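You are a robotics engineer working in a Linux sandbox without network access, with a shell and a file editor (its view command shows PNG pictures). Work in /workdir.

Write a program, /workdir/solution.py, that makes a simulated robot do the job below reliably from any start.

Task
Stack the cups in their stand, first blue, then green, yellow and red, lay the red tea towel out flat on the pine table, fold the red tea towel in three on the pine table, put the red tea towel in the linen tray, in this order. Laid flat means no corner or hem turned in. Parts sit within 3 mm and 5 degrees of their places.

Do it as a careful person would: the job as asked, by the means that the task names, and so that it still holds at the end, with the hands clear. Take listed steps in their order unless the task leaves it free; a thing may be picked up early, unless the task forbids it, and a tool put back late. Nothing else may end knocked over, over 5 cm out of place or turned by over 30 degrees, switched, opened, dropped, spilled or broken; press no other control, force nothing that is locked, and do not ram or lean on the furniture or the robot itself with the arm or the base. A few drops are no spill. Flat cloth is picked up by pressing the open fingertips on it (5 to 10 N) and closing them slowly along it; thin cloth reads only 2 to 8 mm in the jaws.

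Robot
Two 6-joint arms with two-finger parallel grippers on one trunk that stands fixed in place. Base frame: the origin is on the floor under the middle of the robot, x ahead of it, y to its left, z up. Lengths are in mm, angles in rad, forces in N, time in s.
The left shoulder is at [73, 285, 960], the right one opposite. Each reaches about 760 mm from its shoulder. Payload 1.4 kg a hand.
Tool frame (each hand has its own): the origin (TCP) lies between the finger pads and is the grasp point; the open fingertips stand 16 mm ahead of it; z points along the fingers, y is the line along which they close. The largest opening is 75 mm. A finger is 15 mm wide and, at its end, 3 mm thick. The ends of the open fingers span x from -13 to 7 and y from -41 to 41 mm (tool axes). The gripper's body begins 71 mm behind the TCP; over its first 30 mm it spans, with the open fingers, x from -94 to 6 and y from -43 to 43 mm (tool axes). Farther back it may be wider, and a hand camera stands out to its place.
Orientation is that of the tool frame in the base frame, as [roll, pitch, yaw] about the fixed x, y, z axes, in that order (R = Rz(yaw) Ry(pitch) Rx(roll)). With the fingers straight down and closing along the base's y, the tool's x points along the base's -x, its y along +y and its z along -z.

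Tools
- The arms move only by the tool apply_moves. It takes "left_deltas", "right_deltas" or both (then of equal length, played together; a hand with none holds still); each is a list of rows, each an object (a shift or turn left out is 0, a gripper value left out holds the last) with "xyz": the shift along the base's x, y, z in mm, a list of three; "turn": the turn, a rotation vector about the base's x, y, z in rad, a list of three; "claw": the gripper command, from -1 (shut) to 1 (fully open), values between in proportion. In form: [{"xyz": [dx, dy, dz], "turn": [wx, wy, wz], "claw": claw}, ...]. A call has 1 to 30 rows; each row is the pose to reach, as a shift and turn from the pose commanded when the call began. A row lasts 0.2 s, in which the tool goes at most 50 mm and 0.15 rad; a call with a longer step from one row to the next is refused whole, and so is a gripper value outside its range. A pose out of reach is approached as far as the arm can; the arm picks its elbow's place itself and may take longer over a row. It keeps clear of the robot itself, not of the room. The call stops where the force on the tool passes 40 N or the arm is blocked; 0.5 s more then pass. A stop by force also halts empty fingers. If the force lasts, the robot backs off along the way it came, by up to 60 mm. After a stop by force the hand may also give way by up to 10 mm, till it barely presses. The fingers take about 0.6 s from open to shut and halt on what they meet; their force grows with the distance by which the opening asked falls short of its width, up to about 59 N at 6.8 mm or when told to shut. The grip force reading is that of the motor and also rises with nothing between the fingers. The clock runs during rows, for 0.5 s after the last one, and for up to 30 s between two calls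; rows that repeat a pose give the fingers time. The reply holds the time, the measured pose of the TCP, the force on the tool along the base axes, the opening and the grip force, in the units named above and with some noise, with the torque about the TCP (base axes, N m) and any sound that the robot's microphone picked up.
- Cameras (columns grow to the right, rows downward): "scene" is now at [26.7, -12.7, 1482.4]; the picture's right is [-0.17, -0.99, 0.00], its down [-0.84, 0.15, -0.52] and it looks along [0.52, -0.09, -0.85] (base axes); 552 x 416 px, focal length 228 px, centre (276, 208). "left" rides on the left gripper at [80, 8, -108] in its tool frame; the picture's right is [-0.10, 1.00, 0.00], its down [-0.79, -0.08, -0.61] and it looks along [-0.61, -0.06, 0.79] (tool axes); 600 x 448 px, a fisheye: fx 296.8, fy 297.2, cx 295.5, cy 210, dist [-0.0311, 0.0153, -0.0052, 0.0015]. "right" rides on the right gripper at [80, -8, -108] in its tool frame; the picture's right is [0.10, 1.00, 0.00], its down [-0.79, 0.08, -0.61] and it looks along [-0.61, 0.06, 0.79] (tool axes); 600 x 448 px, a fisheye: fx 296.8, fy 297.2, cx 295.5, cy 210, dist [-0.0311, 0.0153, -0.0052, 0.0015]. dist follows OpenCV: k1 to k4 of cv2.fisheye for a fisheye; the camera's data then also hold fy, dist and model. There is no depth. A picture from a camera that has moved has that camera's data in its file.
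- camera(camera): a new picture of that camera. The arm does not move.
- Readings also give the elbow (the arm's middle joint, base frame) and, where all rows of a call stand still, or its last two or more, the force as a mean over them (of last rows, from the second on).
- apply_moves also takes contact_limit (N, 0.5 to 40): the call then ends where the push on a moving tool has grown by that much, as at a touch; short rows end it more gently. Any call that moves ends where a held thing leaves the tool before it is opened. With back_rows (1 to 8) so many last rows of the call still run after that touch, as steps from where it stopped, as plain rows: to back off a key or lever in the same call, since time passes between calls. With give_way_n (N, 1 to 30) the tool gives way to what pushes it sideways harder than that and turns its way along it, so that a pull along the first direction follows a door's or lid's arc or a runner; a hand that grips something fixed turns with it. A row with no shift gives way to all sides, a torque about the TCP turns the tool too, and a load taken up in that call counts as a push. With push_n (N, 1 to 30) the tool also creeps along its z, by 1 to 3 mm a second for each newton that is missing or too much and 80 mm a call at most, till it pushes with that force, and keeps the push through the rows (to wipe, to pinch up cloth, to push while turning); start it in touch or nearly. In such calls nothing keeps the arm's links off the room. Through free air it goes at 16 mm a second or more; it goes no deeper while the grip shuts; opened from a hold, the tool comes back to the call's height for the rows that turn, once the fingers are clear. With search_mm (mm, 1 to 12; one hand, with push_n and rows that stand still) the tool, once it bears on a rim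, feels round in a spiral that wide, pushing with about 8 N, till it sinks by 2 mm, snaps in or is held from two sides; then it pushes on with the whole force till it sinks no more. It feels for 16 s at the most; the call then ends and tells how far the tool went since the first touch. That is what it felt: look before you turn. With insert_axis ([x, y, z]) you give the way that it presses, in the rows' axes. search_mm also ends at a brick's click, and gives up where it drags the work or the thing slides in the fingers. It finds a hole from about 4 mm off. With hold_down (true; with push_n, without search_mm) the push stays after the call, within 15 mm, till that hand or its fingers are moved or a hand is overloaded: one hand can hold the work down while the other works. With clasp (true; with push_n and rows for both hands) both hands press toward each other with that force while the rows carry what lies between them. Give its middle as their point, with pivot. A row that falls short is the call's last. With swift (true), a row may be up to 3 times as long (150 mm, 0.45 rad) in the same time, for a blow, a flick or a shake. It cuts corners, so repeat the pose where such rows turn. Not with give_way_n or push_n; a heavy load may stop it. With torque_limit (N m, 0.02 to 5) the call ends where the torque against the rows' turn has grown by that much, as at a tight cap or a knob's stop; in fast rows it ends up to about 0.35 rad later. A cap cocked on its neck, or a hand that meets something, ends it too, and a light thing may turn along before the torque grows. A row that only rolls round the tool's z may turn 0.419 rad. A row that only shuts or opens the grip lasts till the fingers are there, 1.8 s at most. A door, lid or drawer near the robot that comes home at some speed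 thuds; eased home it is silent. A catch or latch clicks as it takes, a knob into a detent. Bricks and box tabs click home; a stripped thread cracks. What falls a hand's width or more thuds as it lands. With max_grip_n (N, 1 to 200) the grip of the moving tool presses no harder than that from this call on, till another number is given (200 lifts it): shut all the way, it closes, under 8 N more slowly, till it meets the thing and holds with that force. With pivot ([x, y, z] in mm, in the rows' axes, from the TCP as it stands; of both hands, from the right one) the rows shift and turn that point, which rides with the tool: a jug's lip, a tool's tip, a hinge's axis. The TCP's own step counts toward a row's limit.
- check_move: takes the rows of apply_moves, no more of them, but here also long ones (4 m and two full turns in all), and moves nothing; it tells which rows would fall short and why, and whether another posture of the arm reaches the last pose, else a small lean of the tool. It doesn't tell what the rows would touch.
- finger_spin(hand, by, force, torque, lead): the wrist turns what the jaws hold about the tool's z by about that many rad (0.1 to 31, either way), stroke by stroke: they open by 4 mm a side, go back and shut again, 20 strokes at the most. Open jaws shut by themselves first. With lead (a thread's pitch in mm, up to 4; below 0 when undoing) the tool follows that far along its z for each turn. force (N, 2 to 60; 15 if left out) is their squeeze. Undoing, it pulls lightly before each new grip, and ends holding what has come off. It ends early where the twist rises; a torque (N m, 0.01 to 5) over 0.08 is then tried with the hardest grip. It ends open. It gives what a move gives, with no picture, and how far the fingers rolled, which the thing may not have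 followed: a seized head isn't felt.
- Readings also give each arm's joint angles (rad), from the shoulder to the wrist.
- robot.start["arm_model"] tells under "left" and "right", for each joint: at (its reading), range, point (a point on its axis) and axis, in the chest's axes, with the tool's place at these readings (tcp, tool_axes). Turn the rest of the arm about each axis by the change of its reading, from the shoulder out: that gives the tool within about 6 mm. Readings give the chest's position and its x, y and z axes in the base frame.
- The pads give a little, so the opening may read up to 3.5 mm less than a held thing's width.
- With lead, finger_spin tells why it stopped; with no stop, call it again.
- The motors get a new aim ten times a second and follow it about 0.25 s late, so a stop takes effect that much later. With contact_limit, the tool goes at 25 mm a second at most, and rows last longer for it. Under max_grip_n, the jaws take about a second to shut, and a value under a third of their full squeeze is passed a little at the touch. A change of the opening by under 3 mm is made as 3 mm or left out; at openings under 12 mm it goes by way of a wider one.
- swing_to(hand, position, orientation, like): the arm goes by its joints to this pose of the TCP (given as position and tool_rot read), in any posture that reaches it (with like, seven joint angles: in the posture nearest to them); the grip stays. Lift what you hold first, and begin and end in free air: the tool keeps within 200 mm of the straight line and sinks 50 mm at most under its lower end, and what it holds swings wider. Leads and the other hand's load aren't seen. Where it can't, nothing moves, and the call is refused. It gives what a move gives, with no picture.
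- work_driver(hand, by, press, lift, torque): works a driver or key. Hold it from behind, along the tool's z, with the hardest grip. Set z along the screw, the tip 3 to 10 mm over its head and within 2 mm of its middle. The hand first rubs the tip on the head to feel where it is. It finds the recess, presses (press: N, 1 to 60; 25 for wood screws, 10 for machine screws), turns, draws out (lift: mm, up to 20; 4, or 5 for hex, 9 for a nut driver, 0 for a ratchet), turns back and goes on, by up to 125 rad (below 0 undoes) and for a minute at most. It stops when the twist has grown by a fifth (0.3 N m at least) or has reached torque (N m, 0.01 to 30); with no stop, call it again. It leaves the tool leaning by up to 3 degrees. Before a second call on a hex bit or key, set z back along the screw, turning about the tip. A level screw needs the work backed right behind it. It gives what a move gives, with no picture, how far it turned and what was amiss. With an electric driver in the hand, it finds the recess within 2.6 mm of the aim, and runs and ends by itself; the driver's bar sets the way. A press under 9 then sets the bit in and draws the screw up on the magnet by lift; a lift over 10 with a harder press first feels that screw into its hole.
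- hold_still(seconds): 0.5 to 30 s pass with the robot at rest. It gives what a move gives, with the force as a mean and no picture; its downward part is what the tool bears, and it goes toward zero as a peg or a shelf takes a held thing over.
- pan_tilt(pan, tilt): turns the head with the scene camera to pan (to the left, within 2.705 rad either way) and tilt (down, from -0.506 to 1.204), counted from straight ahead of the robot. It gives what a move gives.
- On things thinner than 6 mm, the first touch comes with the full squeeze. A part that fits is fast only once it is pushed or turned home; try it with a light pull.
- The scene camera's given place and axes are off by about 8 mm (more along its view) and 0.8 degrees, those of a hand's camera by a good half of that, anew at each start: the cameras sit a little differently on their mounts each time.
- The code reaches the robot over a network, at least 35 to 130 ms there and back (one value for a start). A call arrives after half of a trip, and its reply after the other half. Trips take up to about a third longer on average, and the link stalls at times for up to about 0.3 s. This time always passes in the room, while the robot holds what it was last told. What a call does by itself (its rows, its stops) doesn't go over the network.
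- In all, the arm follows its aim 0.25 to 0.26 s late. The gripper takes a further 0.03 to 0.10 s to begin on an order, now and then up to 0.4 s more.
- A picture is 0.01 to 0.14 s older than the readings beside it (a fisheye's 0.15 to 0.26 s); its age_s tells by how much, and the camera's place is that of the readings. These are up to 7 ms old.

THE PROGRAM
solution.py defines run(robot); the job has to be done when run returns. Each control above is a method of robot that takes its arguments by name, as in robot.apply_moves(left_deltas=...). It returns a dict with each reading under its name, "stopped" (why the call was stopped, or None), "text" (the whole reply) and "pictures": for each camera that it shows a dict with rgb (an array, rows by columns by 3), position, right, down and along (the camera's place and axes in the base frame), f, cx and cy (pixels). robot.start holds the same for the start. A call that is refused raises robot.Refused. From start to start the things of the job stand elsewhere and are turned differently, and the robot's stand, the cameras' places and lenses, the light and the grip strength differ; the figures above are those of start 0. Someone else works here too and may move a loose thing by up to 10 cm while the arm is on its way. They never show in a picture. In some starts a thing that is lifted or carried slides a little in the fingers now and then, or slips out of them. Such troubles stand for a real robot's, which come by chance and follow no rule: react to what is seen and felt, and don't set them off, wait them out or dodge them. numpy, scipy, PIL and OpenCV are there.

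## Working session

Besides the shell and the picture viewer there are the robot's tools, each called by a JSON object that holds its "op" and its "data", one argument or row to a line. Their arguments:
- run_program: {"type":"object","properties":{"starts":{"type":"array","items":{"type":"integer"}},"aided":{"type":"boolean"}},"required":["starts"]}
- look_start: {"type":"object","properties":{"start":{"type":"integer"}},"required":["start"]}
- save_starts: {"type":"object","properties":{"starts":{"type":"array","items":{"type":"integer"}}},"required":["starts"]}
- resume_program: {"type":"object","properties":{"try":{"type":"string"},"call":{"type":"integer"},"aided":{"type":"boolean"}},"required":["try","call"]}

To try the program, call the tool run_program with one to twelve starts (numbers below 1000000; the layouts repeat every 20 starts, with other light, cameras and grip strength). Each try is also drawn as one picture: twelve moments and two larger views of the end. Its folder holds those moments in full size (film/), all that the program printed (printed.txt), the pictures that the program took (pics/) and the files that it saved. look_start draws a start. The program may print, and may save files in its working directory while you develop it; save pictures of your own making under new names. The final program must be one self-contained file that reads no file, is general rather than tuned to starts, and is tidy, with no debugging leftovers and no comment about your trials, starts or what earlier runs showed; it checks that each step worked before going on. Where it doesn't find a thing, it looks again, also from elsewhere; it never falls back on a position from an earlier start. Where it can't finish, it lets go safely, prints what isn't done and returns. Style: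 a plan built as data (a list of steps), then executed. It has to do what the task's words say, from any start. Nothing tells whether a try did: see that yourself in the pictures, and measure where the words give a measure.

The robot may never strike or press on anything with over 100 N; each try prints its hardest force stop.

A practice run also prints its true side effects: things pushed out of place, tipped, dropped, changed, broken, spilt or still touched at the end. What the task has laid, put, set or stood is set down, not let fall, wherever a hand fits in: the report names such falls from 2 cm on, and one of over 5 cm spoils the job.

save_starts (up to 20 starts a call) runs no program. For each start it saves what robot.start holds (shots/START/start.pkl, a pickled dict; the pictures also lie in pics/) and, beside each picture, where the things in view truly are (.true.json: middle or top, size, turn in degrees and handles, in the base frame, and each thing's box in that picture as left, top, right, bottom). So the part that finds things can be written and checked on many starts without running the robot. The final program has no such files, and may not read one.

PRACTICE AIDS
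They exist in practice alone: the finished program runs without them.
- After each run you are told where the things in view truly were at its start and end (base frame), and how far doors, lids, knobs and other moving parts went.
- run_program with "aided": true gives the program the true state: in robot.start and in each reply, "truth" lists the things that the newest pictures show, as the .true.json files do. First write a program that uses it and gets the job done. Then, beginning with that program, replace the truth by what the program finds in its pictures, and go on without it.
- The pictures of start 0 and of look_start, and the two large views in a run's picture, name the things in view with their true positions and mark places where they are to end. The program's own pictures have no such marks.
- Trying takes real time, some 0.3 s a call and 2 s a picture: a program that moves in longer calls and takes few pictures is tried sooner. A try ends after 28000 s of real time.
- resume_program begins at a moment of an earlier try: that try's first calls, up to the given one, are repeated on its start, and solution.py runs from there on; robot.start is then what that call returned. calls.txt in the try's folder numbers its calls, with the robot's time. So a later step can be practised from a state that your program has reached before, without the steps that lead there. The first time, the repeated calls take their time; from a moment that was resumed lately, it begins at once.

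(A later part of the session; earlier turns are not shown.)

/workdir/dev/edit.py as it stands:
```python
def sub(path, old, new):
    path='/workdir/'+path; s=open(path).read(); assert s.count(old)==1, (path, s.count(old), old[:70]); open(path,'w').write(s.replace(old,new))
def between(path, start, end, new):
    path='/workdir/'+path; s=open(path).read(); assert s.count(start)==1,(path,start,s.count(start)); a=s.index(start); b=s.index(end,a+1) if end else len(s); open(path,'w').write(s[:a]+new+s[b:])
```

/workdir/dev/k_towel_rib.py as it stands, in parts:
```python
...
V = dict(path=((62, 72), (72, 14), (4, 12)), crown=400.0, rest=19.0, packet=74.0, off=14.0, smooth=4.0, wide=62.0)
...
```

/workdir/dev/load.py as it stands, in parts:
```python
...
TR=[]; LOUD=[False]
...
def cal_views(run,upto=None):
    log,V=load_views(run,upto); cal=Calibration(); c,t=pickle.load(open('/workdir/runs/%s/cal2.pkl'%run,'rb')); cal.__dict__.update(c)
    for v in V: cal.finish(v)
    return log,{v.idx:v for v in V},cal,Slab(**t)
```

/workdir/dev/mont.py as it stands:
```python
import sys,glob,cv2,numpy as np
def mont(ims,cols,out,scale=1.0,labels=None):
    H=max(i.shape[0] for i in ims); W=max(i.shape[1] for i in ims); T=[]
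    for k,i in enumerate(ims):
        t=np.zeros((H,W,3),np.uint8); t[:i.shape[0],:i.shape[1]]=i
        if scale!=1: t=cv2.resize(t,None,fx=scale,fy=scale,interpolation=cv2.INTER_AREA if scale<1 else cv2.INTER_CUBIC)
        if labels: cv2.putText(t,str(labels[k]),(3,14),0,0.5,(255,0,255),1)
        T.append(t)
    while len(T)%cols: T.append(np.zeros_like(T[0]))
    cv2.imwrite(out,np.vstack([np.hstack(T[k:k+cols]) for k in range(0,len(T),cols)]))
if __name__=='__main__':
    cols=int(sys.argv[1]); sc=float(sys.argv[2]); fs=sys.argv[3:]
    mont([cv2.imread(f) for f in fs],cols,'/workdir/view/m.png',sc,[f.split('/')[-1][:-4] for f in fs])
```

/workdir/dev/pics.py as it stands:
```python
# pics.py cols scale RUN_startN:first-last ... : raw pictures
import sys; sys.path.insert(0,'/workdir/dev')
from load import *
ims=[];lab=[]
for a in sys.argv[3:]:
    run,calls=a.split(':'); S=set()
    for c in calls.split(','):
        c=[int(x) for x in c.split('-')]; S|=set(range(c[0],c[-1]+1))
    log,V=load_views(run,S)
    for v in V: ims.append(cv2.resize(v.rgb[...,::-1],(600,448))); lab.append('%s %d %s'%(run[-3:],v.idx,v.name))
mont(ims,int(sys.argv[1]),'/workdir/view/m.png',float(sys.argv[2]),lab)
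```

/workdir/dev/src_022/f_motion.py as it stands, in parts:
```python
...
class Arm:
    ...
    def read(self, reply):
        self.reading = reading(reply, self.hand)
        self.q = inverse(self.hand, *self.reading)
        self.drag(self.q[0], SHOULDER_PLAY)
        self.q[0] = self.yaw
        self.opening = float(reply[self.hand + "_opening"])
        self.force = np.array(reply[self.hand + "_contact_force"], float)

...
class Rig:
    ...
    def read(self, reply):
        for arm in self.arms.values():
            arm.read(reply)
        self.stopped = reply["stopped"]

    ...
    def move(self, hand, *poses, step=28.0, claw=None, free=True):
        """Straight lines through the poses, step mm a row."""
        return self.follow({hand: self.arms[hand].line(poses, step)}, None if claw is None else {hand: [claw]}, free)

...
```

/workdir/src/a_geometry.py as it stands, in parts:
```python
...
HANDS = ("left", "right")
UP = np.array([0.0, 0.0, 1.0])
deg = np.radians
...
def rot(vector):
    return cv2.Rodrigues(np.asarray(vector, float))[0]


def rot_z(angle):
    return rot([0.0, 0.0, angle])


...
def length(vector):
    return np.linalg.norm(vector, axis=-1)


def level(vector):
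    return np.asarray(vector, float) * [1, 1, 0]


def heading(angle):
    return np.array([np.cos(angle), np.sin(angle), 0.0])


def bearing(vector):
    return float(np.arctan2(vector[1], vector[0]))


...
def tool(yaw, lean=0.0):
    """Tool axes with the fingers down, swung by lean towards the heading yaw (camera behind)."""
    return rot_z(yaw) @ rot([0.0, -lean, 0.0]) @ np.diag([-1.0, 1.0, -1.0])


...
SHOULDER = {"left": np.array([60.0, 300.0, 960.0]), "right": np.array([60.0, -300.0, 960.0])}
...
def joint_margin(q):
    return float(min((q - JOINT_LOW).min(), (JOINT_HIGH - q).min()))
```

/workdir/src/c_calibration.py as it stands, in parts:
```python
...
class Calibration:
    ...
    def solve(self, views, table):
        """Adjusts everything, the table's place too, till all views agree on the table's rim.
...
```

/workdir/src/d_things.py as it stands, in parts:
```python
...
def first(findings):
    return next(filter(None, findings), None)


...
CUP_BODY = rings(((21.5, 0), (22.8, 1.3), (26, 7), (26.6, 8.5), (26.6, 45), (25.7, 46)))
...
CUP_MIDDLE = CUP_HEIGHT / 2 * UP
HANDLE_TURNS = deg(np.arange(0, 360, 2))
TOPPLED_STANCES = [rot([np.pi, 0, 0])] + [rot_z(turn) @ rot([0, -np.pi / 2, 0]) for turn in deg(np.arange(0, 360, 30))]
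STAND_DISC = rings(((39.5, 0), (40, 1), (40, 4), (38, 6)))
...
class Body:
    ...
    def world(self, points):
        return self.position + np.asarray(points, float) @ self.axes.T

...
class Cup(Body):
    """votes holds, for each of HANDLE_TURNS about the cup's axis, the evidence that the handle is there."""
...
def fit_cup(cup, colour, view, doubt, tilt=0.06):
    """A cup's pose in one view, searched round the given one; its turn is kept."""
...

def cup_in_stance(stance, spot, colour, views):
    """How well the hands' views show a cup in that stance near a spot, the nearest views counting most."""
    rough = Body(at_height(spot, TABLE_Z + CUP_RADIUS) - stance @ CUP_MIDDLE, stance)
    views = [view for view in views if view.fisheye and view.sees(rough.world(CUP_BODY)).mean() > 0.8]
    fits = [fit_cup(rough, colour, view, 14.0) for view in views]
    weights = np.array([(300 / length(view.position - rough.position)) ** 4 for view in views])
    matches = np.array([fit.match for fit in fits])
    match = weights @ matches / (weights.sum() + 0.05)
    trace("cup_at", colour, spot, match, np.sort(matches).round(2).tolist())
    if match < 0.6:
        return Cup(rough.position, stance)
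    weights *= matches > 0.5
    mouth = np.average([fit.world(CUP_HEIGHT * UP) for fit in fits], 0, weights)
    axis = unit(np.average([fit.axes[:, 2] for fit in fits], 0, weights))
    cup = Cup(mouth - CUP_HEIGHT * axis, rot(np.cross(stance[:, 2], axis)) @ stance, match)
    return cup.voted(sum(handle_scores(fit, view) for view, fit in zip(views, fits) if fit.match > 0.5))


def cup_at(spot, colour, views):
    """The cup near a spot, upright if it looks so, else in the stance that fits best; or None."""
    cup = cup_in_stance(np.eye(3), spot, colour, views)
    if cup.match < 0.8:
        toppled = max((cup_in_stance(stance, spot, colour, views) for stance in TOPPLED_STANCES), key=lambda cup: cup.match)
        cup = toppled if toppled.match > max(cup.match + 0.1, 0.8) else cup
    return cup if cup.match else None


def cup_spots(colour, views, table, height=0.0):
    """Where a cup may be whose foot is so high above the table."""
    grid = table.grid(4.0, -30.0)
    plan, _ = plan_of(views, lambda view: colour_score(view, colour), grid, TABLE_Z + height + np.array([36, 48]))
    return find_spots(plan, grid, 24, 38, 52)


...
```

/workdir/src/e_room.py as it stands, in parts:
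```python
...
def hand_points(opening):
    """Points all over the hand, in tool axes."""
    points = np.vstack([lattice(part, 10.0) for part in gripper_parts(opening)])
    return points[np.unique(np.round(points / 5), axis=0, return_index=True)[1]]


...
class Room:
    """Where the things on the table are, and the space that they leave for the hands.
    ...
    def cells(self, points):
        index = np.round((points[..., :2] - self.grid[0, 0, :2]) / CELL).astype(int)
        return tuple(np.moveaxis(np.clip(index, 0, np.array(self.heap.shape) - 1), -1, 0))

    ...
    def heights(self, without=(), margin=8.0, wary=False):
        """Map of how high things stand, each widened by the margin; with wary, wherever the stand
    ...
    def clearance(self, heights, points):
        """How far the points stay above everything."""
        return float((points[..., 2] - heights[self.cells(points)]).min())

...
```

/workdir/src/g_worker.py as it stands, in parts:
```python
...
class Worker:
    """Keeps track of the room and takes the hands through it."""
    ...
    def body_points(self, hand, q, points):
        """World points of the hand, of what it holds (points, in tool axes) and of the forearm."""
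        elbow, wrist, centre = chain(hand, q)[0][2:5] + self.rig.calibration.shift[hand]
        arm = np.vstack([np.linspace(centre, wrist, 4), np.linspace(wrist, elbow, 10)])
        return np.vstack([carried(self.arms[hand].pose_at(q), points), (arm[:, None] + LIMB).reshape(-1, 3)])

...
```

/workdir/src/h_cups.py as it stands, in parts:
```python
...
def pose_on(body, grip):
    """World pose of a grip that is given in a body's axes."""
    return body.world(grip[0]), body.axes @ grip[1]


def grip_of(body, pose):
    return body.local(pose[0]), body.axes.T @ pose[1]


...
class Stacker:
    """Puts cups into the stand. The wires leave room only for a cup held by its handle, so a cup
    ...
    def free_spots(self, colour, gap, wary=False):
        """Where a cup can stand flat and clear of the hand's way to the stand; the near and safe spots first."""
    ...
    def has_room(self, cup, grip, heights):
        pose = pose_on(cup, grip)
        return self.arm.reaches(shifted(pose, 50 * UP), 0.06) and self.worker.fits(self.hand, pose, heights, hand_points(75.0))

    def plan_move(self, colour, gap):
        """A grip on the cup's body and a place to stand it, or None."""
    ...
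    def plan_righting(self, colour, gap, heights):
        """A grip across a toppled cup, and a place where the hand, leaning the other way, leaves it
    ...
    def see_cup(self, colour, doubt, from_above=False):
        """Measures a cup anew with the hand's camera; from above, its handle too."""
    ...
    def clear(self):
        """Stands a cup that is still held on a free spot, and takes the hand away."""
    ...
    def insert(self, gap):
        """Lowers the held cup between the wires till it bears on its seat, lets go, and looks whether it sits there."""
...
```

```bash
cd /workdir; cat dev/stocktest.py dev/lying.py; grep -n "found.* t\(1[3-9][0-9]\|[6-9][0-9]\|1[0-2][0-9]\)\." runs/03*/trace.txt | cut -c1-150 | awk -F: '{print $1,$3,$4}' | sort -u -k1,1 -k5,5 | head -40
```

```text
exec(open('/workdir/dev/load.py').read())
import resource
for run in sys.argv[1:]:
    log,V,cal,table=cal_views(run,range(1,28)); views=[v for v in V.values()]
    views=views[:[v.name for v in views].index('scene')+1]
    tr={t['name']+str(t.get('centre',''))[:0]+str(k):t for v in views[-1:] for k,t in enumerate(v.truth or [])}
    for sel in (views,views[6:]):
        w=Worker.__new__(Worker); w.room=Room(table); TR.clear(); t=time.time()
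        miss=w.take_stock(sel); print(run,len(sel),'missing',miss,'%.1fs'%(time.time()-t),'heap',(w.room.heap>0).sum()*16,'sure',[int(c.sure) for c in w.room.cups.values()],
            'cup',' '.join('%s%.2f'%(a[1][0],a[3]) for a in TR if a[0]=='cup_at'),'stand',['%.2f'%np.median([b.match for b in a[2:]]) for a in TR if a[0]=='stand_at'],end=' ')
        class R:
            def look(s,n): return views[-1]
        w.rig=R(); t=time.time(); TR.clear(); print(w.all_in_place(),[a[2][0] for a in TR if a[0]=='fill'],TR[-1][1][0] if TR[-1][0]=='standspots' else '','%.1fs'%(time.time()-t))
print(resource.getrusage(resource.RUSAGE_SELF).ru_maxrss//1024)
import sys; sys.path.insert(0,'/workdir/dev')
from load import *
run,a,b,colour=sys.argv[1],int(sys.argv[2]),int(sys.argv[3]),sys.argv[4]
log,V,cal,table=cal_views(run,set(range(a,b+1))); views=list(V.values())
t=time.time(); cup=find_cup(colour,views,table); print(time.time()-t)
for x in TR: print(x[2].round(),round(x[3],2),x[4])
print(cup.world(CUP_MIDDLE),np.degrees(cup.tilt),np.degrees(bearing(cup.axes[:,2])),cup.match)
ims=[];lab=[]
for v in views:
    if v.fisheye and v.sees(cup.world(CUP_BODY)).mean()>0.8:
        fit=fit_cup(cup,colour,v,14.); im,o=crop(v,v.project(cup.world(CUP_MIDDLE)),50,2.5)
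        dots(im,outline(v,fit.world(CUP_BODY),40)[1],(255,255,255),2.5,o); dots(im,v.project(fit.world(CUP_MOUTH[::3])),(255,0,255),2.5,o); ims.append(im); lab.append('%d %.2f'%(v.idx,fit.match))
mont(ims,6,'/workdir/view/m.png',1,lab)
runs/039_start144/trace.txt 29 28s found yellow [ 463.7 -281.4  765.8] y28 t90.0 m0.90 True 
runs/039_start146/trace.txt 29 26s found blue [ 521.2 -452.4  789.5] y-28 t176.8 m0.85 False 
runs/039_start147/trace.txt 29 26s found blue [ 458.5 -416.6  790.9] y-28 t176.7 m0.89 False 
runs/039_start149/trace.txt 498 811s found red [ 304.4 -262.4  768.6] y-39 t91.7 m0.91 True 
runs/039_start149/trace.txt 29 27s found yellow [ 375.3 -217.3  791.3] y132 t175.2 m0.84 True 
```

```bash
cd /workdir; cat > /tmp/ed1.py <<'E'
import sys; sys.path.insert(0,'/workdir/dev')
from edit import *
sub('src/d_things.py','def cup_in_stance(stance, spot, colour, views):','def cup_in_stance(stance, spot, colour, views, tilt=0.06):')
sub('src/d_things.py','fits = [fit_cup(rough, colour, view, 14.0) for view in views]','fits = [fit_cup(rough, colour, view, 14.0, tilt) for view in views]')
E
python3 /tmp/ed1.py; grep -n "found\|SLIP\|ADV" runs/039_start146/trace.txt | cut -c1-120 | head -30;  grep -n "found" runs/031_start103/trace.txt | cut -c1-120 | head -30; cat > dev/tilted.py <<'E'
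import sys; sys.path.insert(0,'/workdir/dev')
from load import *
for a in sys.argv[1:]:
    run,lo,hi,colour=a.split(':'); log,V,cal,table=cal_views(run,set(range(int(lo),int(hi)+1))); views=list(V.values())
    spot=cup_spots(colour,views,table)[0]; out=[]
    for tilt in (0.06,0.2,0.35):
        TR.clear(); c=cup_in_stance(np.eye(3),spot,colour,views,tilt); out.append('%.2f t%.0f'%(TR[0][3],np.degrees(c.tilt)))
    TR.clear(); [cup_in_stance(s,spot,colour,views) for s in TOPPLED_STANCES]
    T=[t for v in views for t in v.truth or [] if 'stacking' in t['name'] and length(level(np.array(t['centre'])-spot))<45]
    print(a,spot.round(),out,'toppled',np.round([x[3] for x in TR],2),T and T[-1]['tilt'])
E
python3 dev/tilted.py 039_start144:1:29:yellow 039_start146:1:29:blue 039_start147:1:29:blue 039_start149:1:29:yellow 039_start149:480:498:red
```

```text
21:29 26s found blue [ 521.2 -452.4  789.5] y-28 t176.8 m0.85 False
22:29 26s found green [ 477.5 -187.6  740.5] y-96 t1.9 m0.93 True
23:29 26s found yellow [ 355.8 -254.1  740.6] y12 t1.9 m0.93 True
24:29 26s found red [ 321.2 -458.5  747.8] y-48 t1.1 m0.97 True
32:30 26s ADVANCE blue 1 ['green']
42:41 79s ADVANCE blue 1 []
52:53 109s ADVANCE blue 1 []
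75:82 155s found blue [ 541.2 -413.   765.2] y-24 t90.8 m0.91 True
76:82 155s found green [ 523.5 -111.8  740.3] y-154 t2.0 m0.92 True
77:82 155s found yellow [ 357.  -254.   739.5] y12 t2.2 m0.93 True
78:82 155s found red [ 320.9 -458.6  748. ] y-48 t1.2 m0.95 True
85:83 155s ADVANCE blue 1 []
110:116 220s found blue [ 541.1 -413.4  765.1] y-24 t90.9 m0.91 True
111:116 220s found green [ 522.5 -112.3  740.8] y-154 t2.0 m0.91 True
112:116 220s found yellow [ 356.4 -253.8  739.9] y12 t2.3 m0.93 True
113:116 220s found red [ 320.9 -458.1  747.8] y-48 t1.3 m0.95 True
120:117 220s ADVANCE blue 1 []
145:150 275s found blue [ 541.3 -413.6  765.2] y-24 t90.9 m0.91 True
146:150 275s found green [ 522.8 -112.4  740.7] y-154 t1.9 m0.92 True
147:150 275s found yellow [ 356.4 -254.   739.7] y12 t2.3 m0.94 True
148:150 275s found red [ 320.8 -458.4  747.6] y-48 t1.2 m0.95 True
155:151 275s ADVANCE blue 1 []
180:184 334s found blue [ 541.  -413.9  765.1] y-24 t91.0 m0.91 True
181:184 334s found green [ 523.3 -112.   740.6] y-154 t1.8 m0.92 True
182:184 334s found yellow [ 356.9 -254.1  740. ] y12 t2.2 m0.94 True
183:184 334s found red [ 321.2 -458.7  748. ] y-48 t1.4 m0.95 True
190:185 334s ADVANCE blue 1 []
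215:218 399s found blue [ 541.5 -413.1  764.9] y-24 t90.8 m0.90 True
216:218 399s found green [ 522.5 -111.9  740.8] y-154 t2.0 m0.92 True
217:218 399s found yellow [ 356.8 -253.5  739.4] y12 t2.2 m0.94 True
8:29 27s found blue [ 624.9 -451.8  742.7] y100 t1.4 m0.89 True
9:29 27s found green [ 314.5 -273.1  749.9] y90 t1.9 m0.84 True
10:29 27s found yellow [ 392.8 -287.3  746.4] y80 t0.9 m0.92 True
11:29 27s found red [ 348.3 -462.7  745.8] y-152 t7.7 m0.80 True
63:94 158s found green [ 317.7 -275.9  744.8] y90 t2.2 m0.87 True
64:94 158s found yellow [ 411.7 -339.4  744.7] y-162 t1.8 m0.95 True
65:94 158s found red [ 348.  -462.6  746.3] y-152 t9.9 m0.91 True
83:125 208s found green [ 362.3 -139.   740. ] y-124 t2.2 m0.91 True
84:125 208s found yellow [ 411.4 -339.5  745. ] y-162 t2.0 m0.95 True
85:125 208s found red [ 347.6 -462.8  746.2] y-152 t9.8 m0.90 True
99:158 255s found green [ 390.3 -197.7  743. ] y0 t0.0 m0.00 False
100:158 255s found yellow [ 411.6 -338.8  745. ] y-162 t1.8 m0.94 True
101:158 255s found red [ 348.1 -462.2  746.1] y-152 t9.9 m0.90 True
114:178 277s found green [ 388.4 -201.7  745.1] y92 t2.0 m0.62 False
115:178 277s found yellow [ 411.6 -339.4  744.8] y-162 t1.8 m0.94 True
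116:178 277s found red [ 347.8 -462.5  746.2] y-152 t9.9 m0.91 True
127:200 306s found green [ 390.3 -197.7  743. ] y0 t0.0 m0.00 False
128:200 306s found yellow [ 411.6 -338.7  745.1] y-162 t1.7 m0.94 True
129:200 306s found red [ 348.2 -462.2  746.5] y-152 t9.8 m0.90 True
142:220 328s found green [ 388.9 -202.2  745.3] y90 t2.6 m0.60 False
143:220 328s found yellow [ 412.  -339.7  744.8] y-162 t1.7 m0.95 True
144:220 328s found red [ 347.9 -463.2  746.2] y-152 t9.8 m0.91 True
155:242 357s found green [ 390.3 -197.7  743. ] y0 t0.0 m0.00 False
156:242 357s found yellow [ 412.1 -338.9  744.8] y-164 t1.8 m0.95 True
157:242 357s found red [ 348.3 -462.4  746.4] y-152 t10.0 m0.91 True
170:262 377s found green [ 390.3 -197.7  743. ] y0 t0.0 m0.00 False
171:262 377s found yellow [ 411.5 -338.8  744.8] y-162 t1.9 m0.93 True
172:262 377s found red [ 347.8 -462.6  745.9] y-152 t9.7 m0.90 True
183:284 406s found green [ 388.6 -202.1  745.1] y92 t2.8 m0.61 False
184:284 406s found yellow [ 411.7 -339.5  745. ] y-162 t1.9 m0.94 True
039_start144:1:29:yellow [ 482. -267.  740.] ['0.70 t7', '0.76 t13', '0.79 t13'] toppled [0.89 0.49 0.58 0.47 0.54 0.77 0.66 0.86 0.9  0.8  0.59 0.65 0.48] 18
039_start146:1:29:blue [ 505. -447.  740.] ['0.65 t3', '0.66 t6', '0.66 t6'] toppled [0.85 0.59 0.52 0.76 0.76 0.67 0.85 0.85 0.67 0.67 0.58 0.46 0.65] 12
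039_start147:1:29:blue [ 449. -413.  740.] ['0.75 t7', '0.81 t10', '0.81 t10'] toppled [0.89 0.56 0.47 0.72 0.73 0.76 0.88 0.89 0.68 0.65 0.66 0.46 0.57] 12
039_start149:1:29:yellow [ 375. -219.  740.] ['0.74 t9', '0.86 t15', '0.85 t16'] toppled [0.84 0.48 0.49 0.49 0.47 0.63 0.66 0.76 0.77 0.83 0.71 0.66 0.55] 17
039_start149:480:498:red [ 315. -279.  740.] ['0.56 t0', '0.57 t0', '0.56 t0'] toppled [0.73 0.43 0.66 0.58 0.54 0.91 0.9  0.5  0.74 0.67 0.56 0.91 0.91] 90
```

```bash
cd /workdir; cat > dev/tilted.py <<'E'
import sys; sys.path.insert(0,'/workdir/dev')
from load import *
for a in sys.argv[1:]:
    run,lo,hi,colour=a.split(':'); log,V,cal,table=cal_views(run,set(range(int(lo),int(hi)+1))); views=list(V.values())
    spot=cup_spots(colour,views,table)[0]; out=[]
    for k in range(6):
        TR.clear(); c=cup_in_stance(rot(deg(14)*heading(k*np.pi/3)),spot,colour,views,0.1); out.append('%.2f t%.0f'%(TR[0][3],np.degrees(c.tilt)))
    TR.clear(); [cup_in_stance(s,spot,colour,views) for s in TOPPLED_STANCES]
    T=[t for v in views for t in v.truth or [] if 'stacking' in t['name'] and length(level(np.array(t['centre'])-spot))<45]
    print(a,spot.round(),out,'toppled',np.max([x[3] for x in TR]).round(2),T and T[-1]['tilt'])
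E
python3 dev/tilted.py 039_start144:1:29:yellow 039_start146:1:29:blue 039_start147:1:29:blue 039_start149:1:29:yellow 039_start149:480:498:red 039_start146:62:82:blue 031_start103:140:158:green 031_start103:160:178:green 031_start103:1:29:red
```

```text
039_start144:1:29:yellow [ 482. -267.  740.] ['0.55 t14', '0.64 t10', '0.97 t19', '0.87 t17', '0.70 t15', '0.64 t15'] toppled 0.9 18
039_start146:1:29:blue [ 505. -447.  740.] ['0.74 t10', '0.94 t14', '0.75 t10', '0.63 t12', '0.61 t14', '0.57 t14'] toppled 0.85 12
039_start147:1:29:blue [ 449. -413.  740.] ['0.77 t11', '0.96 t14', '0.96 t14', '0.72 t9', '0.63 t10', '0.61 t4'] toppled 0.89 12
039_start149:1:29:yellow [ 375. -219.  740.] ['0.56 t14', '0.59 t14', '0.89 t16', '0.96 t17', '0.78 t14', '0.68 t9'] toppled 0.84 17
039_start149:480:498:red [ 315. -279.  740.] ['0.59 t14', '0.57 t14', '0.59 t14', '0.48 t14', '0.48 t14', '0.52 t14'] toppled 0.91 90
039_start146:62:82:blue [ 553. -415.  740.] ['0.43 t14', '0.42 t14', '0.53 t14', '0.56 t14', '0.63 t22', '0.53 t14'] toppled 0.91 90
031_start103:140:158:green [ 390. -198.  740.] ['0.49 t14', '0.54 t14', '0.53 t14', '0.55 t14', '0.54 t14', '0.51 t14'] toppled 0.96 90
031_start103:160:178:green [ 390. -198.  740.] ['0.49 t14', '0.55 t14', '0.56 t14', '0.57 t14', '0.55 t14', '0.51 t14'] toppled 0.94 90
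031_start103:1:29:red [ 342. -466.  740.] ['0.94 t14', '0.83 t14', '0.62 t8', '0.62 t9', '0.68 t6', '0.80 t11'] toppled 0.9 13
```

```bash
cd /workdir; cat > /tmp/ed1.py <<'E'
import sys; sys.path.insert(0,'/workdir/dev')
from edit import *
sub('src/d_things.py','def cup_in_stance(stance, spot, colour, views, tilt=0.06):','def cup_in_stance(stance, spot, colour, views):')
sub('src/d_things.py','fits = [fit_cup(rough, colour, view, 14.0, tilt) for view in views]','fits = [fit_cup(rough, colour, view, 14.0, 0.08) for view in views]')
sub('src/d_things.py','TOPPLED_STANCES =','LEANING_STANCES = [rot(deg(14) * heading(turn)) for turn in deg(np.arange(0, 360, 60))]\nTOPPLED_STANCES =')
between('src/d_things.py','def cup_at(','def cup_spots(','''def cup_at(spot, colour, views):
    """The cup near a spot: upright if it looks so, else leaning or toppled, as fits best; or None."""
    def best(stances):
        return max((cup_in_stance(stance, spot, colour, views) for stance in stances), key=lambda cup: cup.match)

    cup = best([np.eye(3)])
    for stances, doubtful, lead in ((LEANING_STANCES, 0.86, 0.06), (TOPPLED_STANCES, 0.8, 0.1)):
        other = best(stances) if cup.match < doubtful else cup
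        cup = other if other.match > max(cup.match + lead, 0.8) else cup
    return cup if cup.match else None


''')
E
python3 /tmp/ed1.py; cat > dev/state.py <<'E'
import sys; sys.path.insert(0,'/workdir/dev')
from load import *
def _unplain(x):
    if isinstance(x,tuple) and len(x)==2 and isinstance(x[0],str) and x[0] in('Body','Slab','Cup'): return globals()[x[0]](**x[1])
    if isinstance(x,dict): return {k:_unplain(v) for k,v in x.items()}
    return x
def worker_at(run,call):
    class R: start=pickle.load(open('/workdir/shots/0/start.pkl','rb'))
    w=Worker(R); st=pickle.load(open('/workdir/runs/%s/states.pkl'%run,'rb'))[call]
    w.rig.calibration.__dict__.update(st['cal'])
    for h in HANDS: w.arms[h].__dict__.update(st['arms'][h])
    room=_unplain(st['room']); w.room=Room(room['table']); w.room.__dict__.update(room); w.room.heap[st['heap'][:2]]=st['heap'][2]
    return w
E
cat > /tmp/t1.py <<'E'
exec(open('/workdir/dev/state.py').read())
w=worker_at('039_start146',117); s=Stacker(w,None); r=w.room
print(r.stand,r.board,r.table); cup=r.cups['blue']; print(cup.world(CUP_MIDDLE),cup.axes[:,2],np.degrees(bearing(cup.axes[:,2])))
close=r.heights({'blue'},4.0); heights=r.heights({'blue'},12.)
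yaw=bearing(cup.axes[:,2])
for way in (1,-1):
    for lean in deg([45,35,25,15,5]):
        axes = tool(yaw + (way < 0) * np.pi, -way * lean); pose=(cup.world(CUP_MIDDLE) - 5 * axes[:, 2], axes)
        q=s.arm.solve(pose); print(way,np.degrees(lean).round(),'margin %.2f'%joint_margin(q),q.round(2),'clear %.1f'%r.clearance(close,w.body_points('right',q,hand_points(75.))))
print(len(s.free_spots('blue',1)))
E
python3 /tmp/t1.py; python3 dev/pics.py 3 1 039_start146:76-82
```

```text
Body(position=array([ 655.49, -269.19,  738.11]), axes=array([[ 0.41, -0.91,  0.  ],
       [ 0.91,  0.41,  0.  ],
       [ 0.  ,  0.  ,  1.  ]]), match=np.float64(0.9583333333333334)) Slab(centre=array([ 394.95, -393.05]), yaw=np.float64(-1.4651003988628954), half=array([95., 90.]), top=748.0) Slab(centre=array([513.59, -19.93]), yaw=np.float64(0.0009761728123415154), half=array([251., 513.]), top=740.0)
[ 563.01 -420.36  764.74] [ 0.95 -0.3  -0.01] -17.678404604240928
1 45.0 margin -1.73 [-0.26  1.64 -1.31  1.97  0.03  0.08] clear 151.4
1 35.0 margin -1.44 [-0.25  1.59 -1.02  1.84  0.03  0.09] clear 163.9
1 25.0 margin -1.11 [-0.25  1.54 -0.69  1.71  0.02  0.09] clear 175.3
1 15.0 margin -0.78 [-0.25  1.51 -0.36  1.57  0.01  0.1 ] clear 130.2
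1 5.0 margin -0.44 [-0.25  1.48 -0.02  1.43  0.    0.1 ] clear 68.4
-1 45.0 margin -1.10 [-0.25  1.54 -0.68  2.06  0.04 -3.06] clear 175.7
-1 35.0 margin -0.99 [-0.25  1.51 -0.35  1.92  0.03 -3.05] clear 130.0
-1 25.0 margin -0.98 [-0.24  1.47 -0.01  1.78  0.02 -3.04] clear 66.3
-1 15.0 margin -0.98 [-0.24  1.27  0.62  1.44  0.01 -3.04] clear 12.3
-1 5.0 margin -0.97 [-0.24  1.    1.16  1.    0.   -3.03] clear 13.2
146
```

View /workdir/view/m.png

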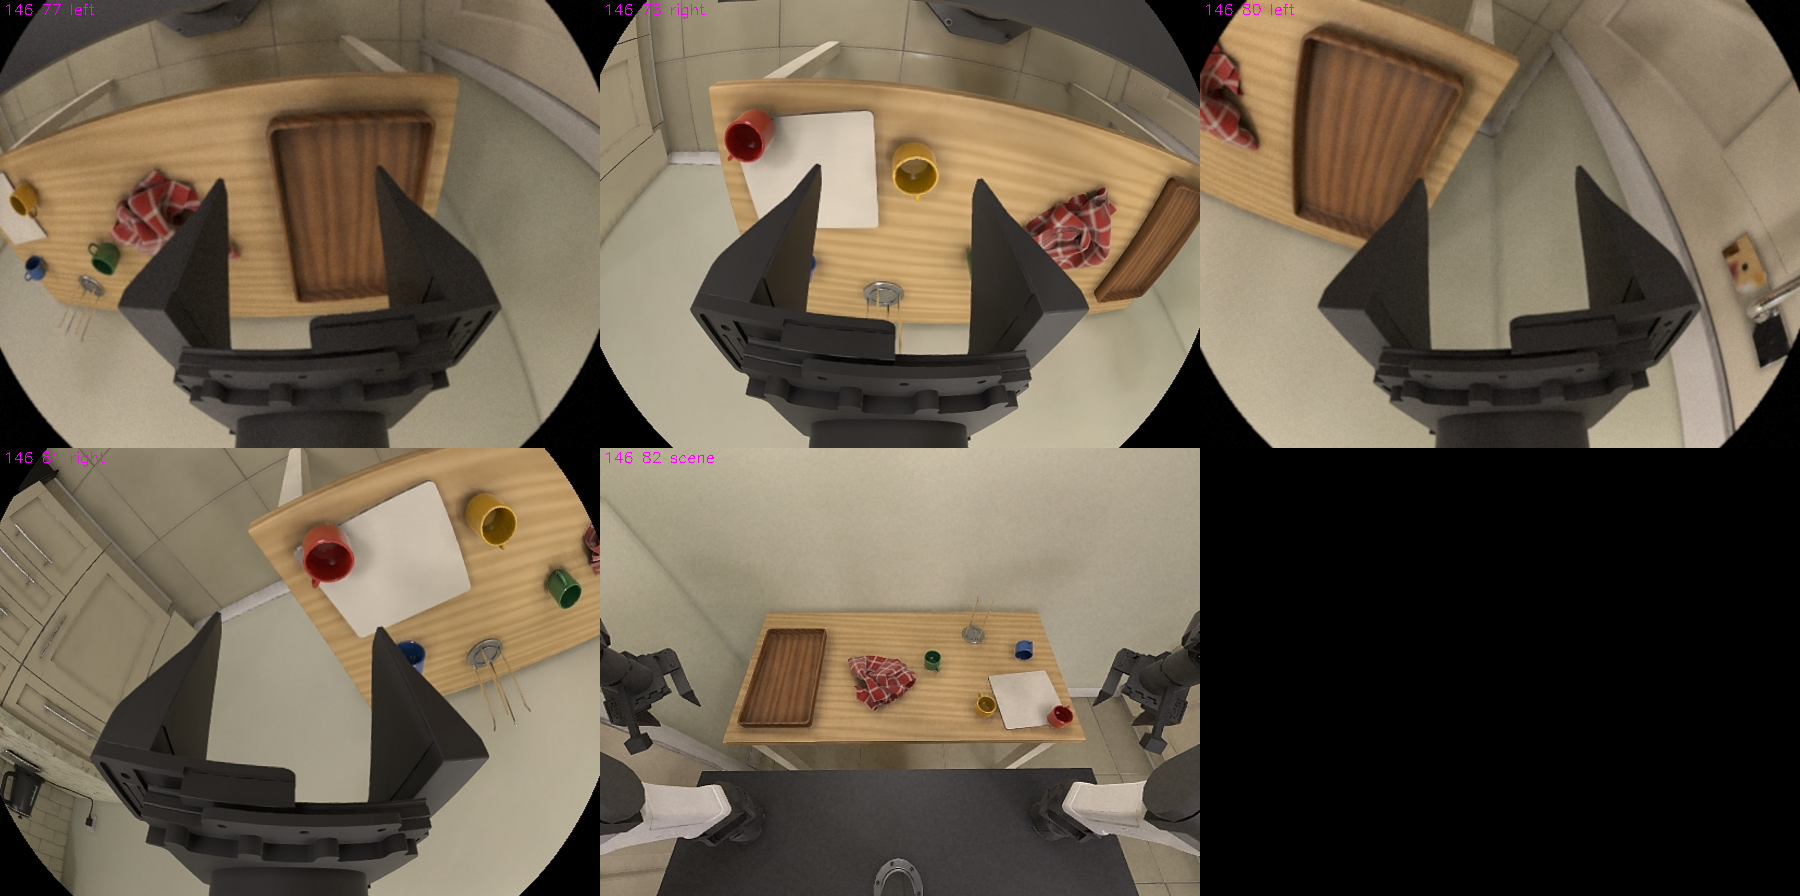

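```bash
cd /workdir; cat > /tmp/ed1.py <<'E'
import sys; sys.path.insert(0,'/workdir/dev')
from edit import *
between('src/h_cups.py','    def plan_righting(','    def see_cup(','''    def plan_righting(self, colour, gap, heights):
        """A grip across a toppled cup, and a place where the hand, leaning the other way, leaves it
        with its mouth about a quarter turn higher; if need be, first one where it only lies better."""
        close, spots = self.room.heights({colour}, 4.0), self.free_spots(colour, gap)[:60:4]

        def moves(cup, swings):
            yaws = [bearing(cup.axes[:, 2])] if cup.lying else cup.yaw + deg([125, -125, 0, 40, -40])
            for swing, yaw, way, lean in product(deg(swings), yaws, (1, -1), deg([45, 35, 25, 15, 5, -10, -25, -40])):
                axes = tool(yaw + (way < 0) * np.pi, -way * lean)
                grip = grip_of(cup, (cup.world(CUP_MIDDLE) - 5 * axes[:, 2], axes))
                possible = swing - lean < deg(60) and self.has_room(cup, grip, close)
                for spot, turn in product(spots if possible else (), deg([0, 45, -45, 90, -90])):
                    axes = tool(bearing(spot - SHOULDER[self.hand]) + turn, way * (swing - lean)) @ grip[1].T
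                    place = Cup(spot - level(axes @ CUP_MIDDLE) - (CUP_BODY @ axes[2]).min() * UP, axes)
                    if self.has_room(place, grip, heights):
                        yield grip, place

        cup = self.room.cups[colour]
        return (first(moves(cup, [90])) or first(move for move in moves(cup, [0]) if first(moves(move[1], [90])))
                or first(moves(cup, [78, 66])))

''')
E
python3 /tmp/ed1.py; cat > /tmp/t1.py <<'E'
exec(open('/workdir/dev/state.py').read())
w=worker_at('039_start146',117); s=Stacker(w,None); r=w.room; rng=np.random.default_rng(0)
def show(m):
    if not m: return 'None'
    g,p=m; G=pose_on(r.cups['blue'],g); P=pose_on(p,g)
    return 'grip z%s -> %s tilt %.0f z%s'%(G[1][:,2].round(1),p.position.round(),np.degrees(p.tilt),P[1][:,2].round(1))
old=r.cups['blue']
for k in range(14):
    if k:
        while True:
            p=np.array([rng.uniform(330,700),rng.uniform(-480,-100),740.])
            if r.heights({'blue'},50.)[r.cells(p)]<=740: break
        ax=rot_z(rng.uniform(0,7))@(rot([0,-np.pi/2,0]) if k<11 else rot([np.pi,0,0])); r.cups['blue']=Cup(p+27*UP-ax@CUP_MIDDLE,ax)
    print(r.cups['blue'].world(CUP_MIDDLE).round(),r.cups['blue'].axes[:,2].round(1),end=': ')
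    for _ in range(4):
        t=time.time(); m=s.plan_move('blue',1); print(show(m),'%.0fs'%(time.time()-t),end=' | ')
        if not m or not m[1].toppled: break
        r.cups['blue']=m[1]
    print()
E
python3 /tmp/t1.py
```

```text
[ 563. -420.  765.] [ 1.  -0.3 -0. ]: grip z[ 0.2 -0.1 -1. ] -> [ 553. -385.  767.] tilt 91 z[-0.  -0.2 -1. ] 0s | grip z[ 0.1  0.6 -0.8] -> [ 548. -388.  740.] tilt 1 z[ 0.8 -0.1 -0.6] 0s | 
[ 566. -377.  767.] [-1.  -0.3  0. ]: grip z[ 0.7  0.2 -0.7] -> [ 551. -345.  767.] tilt 90 z[ 0.1  0.7 -0.7] 0s | grip z[ 0.1  0.6 -0.8] -> [ 548. -348.  740.] tilt 0 z[ 0.8 -0.1 -0.6] 0s | 
[ 336. -171.  767.] [-1.  -0.1  0. ]: grip z[ 0.7  0.1 -0.7] -> [ 571. -345.  767.] tilt 90 z[ 0.1  0.7 -0.7] 0s | grip z[ 0.1  0.6 -0.8] -> [ 568. -368.  740.] tilt 0 z[ 0.8 -0.1 -0.6] 0s | 
[ 554. -203.  767.] [0.8 0.6 0. ]: grip z[ 0.1  0.1 -1. ] -> [ 552. -365.  767.] tilt 90 z[-0.  -0.2 -1. ] 0s | grip z[ 0.1  0.6 -0.8] -> [ 548. -368.  740.] tilt 0 z[ 0.8 -0.1 -0.6] 0s | 
[ 676. -170.  767.] [-1. -0.  0.]: None 0s | 
[ 647. -467.  767.] [-0.4  0.9  0. ]: grip z[ 0.3 -0.7 -0.7] -> [ 553. -385.  767.] tilt 90 z[ 0.2  0.7 -0.7] 0s | grip z[ 0.1  0.6 -0.8] -> [ 548. -388.  740.] tilt 0 z[ 0.8 -0.1 -0.6] 0s | 
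[ 395. -152.  767.] [0.8 0.6 0. ]: grip z[-0.2 -0.2 -1. ] -> [ 550. -325.  767.] tilt 90 z[ 0.   0.3 -1. ] 0s | grip z[ 0.1  0.6 -0.8] -> [ 548. -348.  740.] tilt 0 z[ 0.8 -0.1 -0.6] 0s | 
[ 558. -334.  767.] [-0.8 -0.6  0. ]: grip z[ 0.5  0.5 -0.7] -> [ 550. -325.  767.] tilt 90 z[ 0.1  0.7 -0.7] 0s | grip z[ 0.1  0.6 -0.8] -> [ 548. -348.  740.] tilt 0 z[ 0.8 -0.1 -0.6] 0s | 
[ 571. -218.  767.] [ 0.9 -0.4  0. ]: grip z[ 0.4 -0.2 -0.9] -> [ 552. -365.  767.] tilt 90 z[-0.1 -0.4 -0.9] 0s | grip z[ 0.1  0.6 -0.8] -> [ 548. -368.  740.] tilt 0 z[ 0.8 -0.1 -0.6] 0s | 
[ 541. -358.  767.] [0.5 0.9 0. ]: grip z[ 0.1  0.1 -1. ] -> [ 551. -345.  767.] tilt 90 z[-0.  -0.2 -1. ] 0s | grip z[ 0.1  0.6 -0.8] -> [ 548. -348.  740.] tilt 0 z[ 0.8 -0.1 -0.6] 0s | 
[ 659. -394.  767.] [0.3 0.9 0. ]: None 0s | 
[ 361. -164.  767.] [-0. -0. -1.]: grip z[-0.1 -0.6 -0.8] -> [448. -60. 767.] tilt 90 z[ 0.7  0.4 -0.6] 0s | grip z[ 0.1  0.1 -1. ] -> [ 550. -325.  767.] tilt 90 z[-0.  -0.2 -1. ] 0s | grip z[ 0.1  0.6 -0.8] -> [ 548. -348.  740.] tilt 0 z[ 0.8 -0.1 -0.6] 0s | 
[ 419. -147.  767.] [ 0. -0. -1.]: grip z[ 0.5 -0.3 -0.8] -> [448. -60. 767.] tilt 90 z[ 0.7  0.4 -0.6] 0s | grip z[ 0.1  0.1 -1. ] -> [ 550. -325.  767.] tilt 90 z[-0.  -0.2 -1. ] 0s | grip z[ 0.1  0.6 -0.8] -> [ 548. -348.  740.] tilt 0 z[ 0.8 -0.1 -0.6] 0s | 
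[ 404. -122.  767.] [ 0.  0. -1.]: grip z[ 0.5 -0.3 -0.8] -> [448. -60. 767.] tilt 90 z[ 0.7  0.4 -0.6] 0s | grip z[ 0.1  0.1 -1. ] -> [ 550. -325.  767.] tilt 90 z[-0.  -0.2 -1. ] 0s | grip z[ 0.1  0.6 -0.8] -> [ 548. -348.  740.] tilt 0 z[ 0.8 -0.1 -0.6] 0s | 
```

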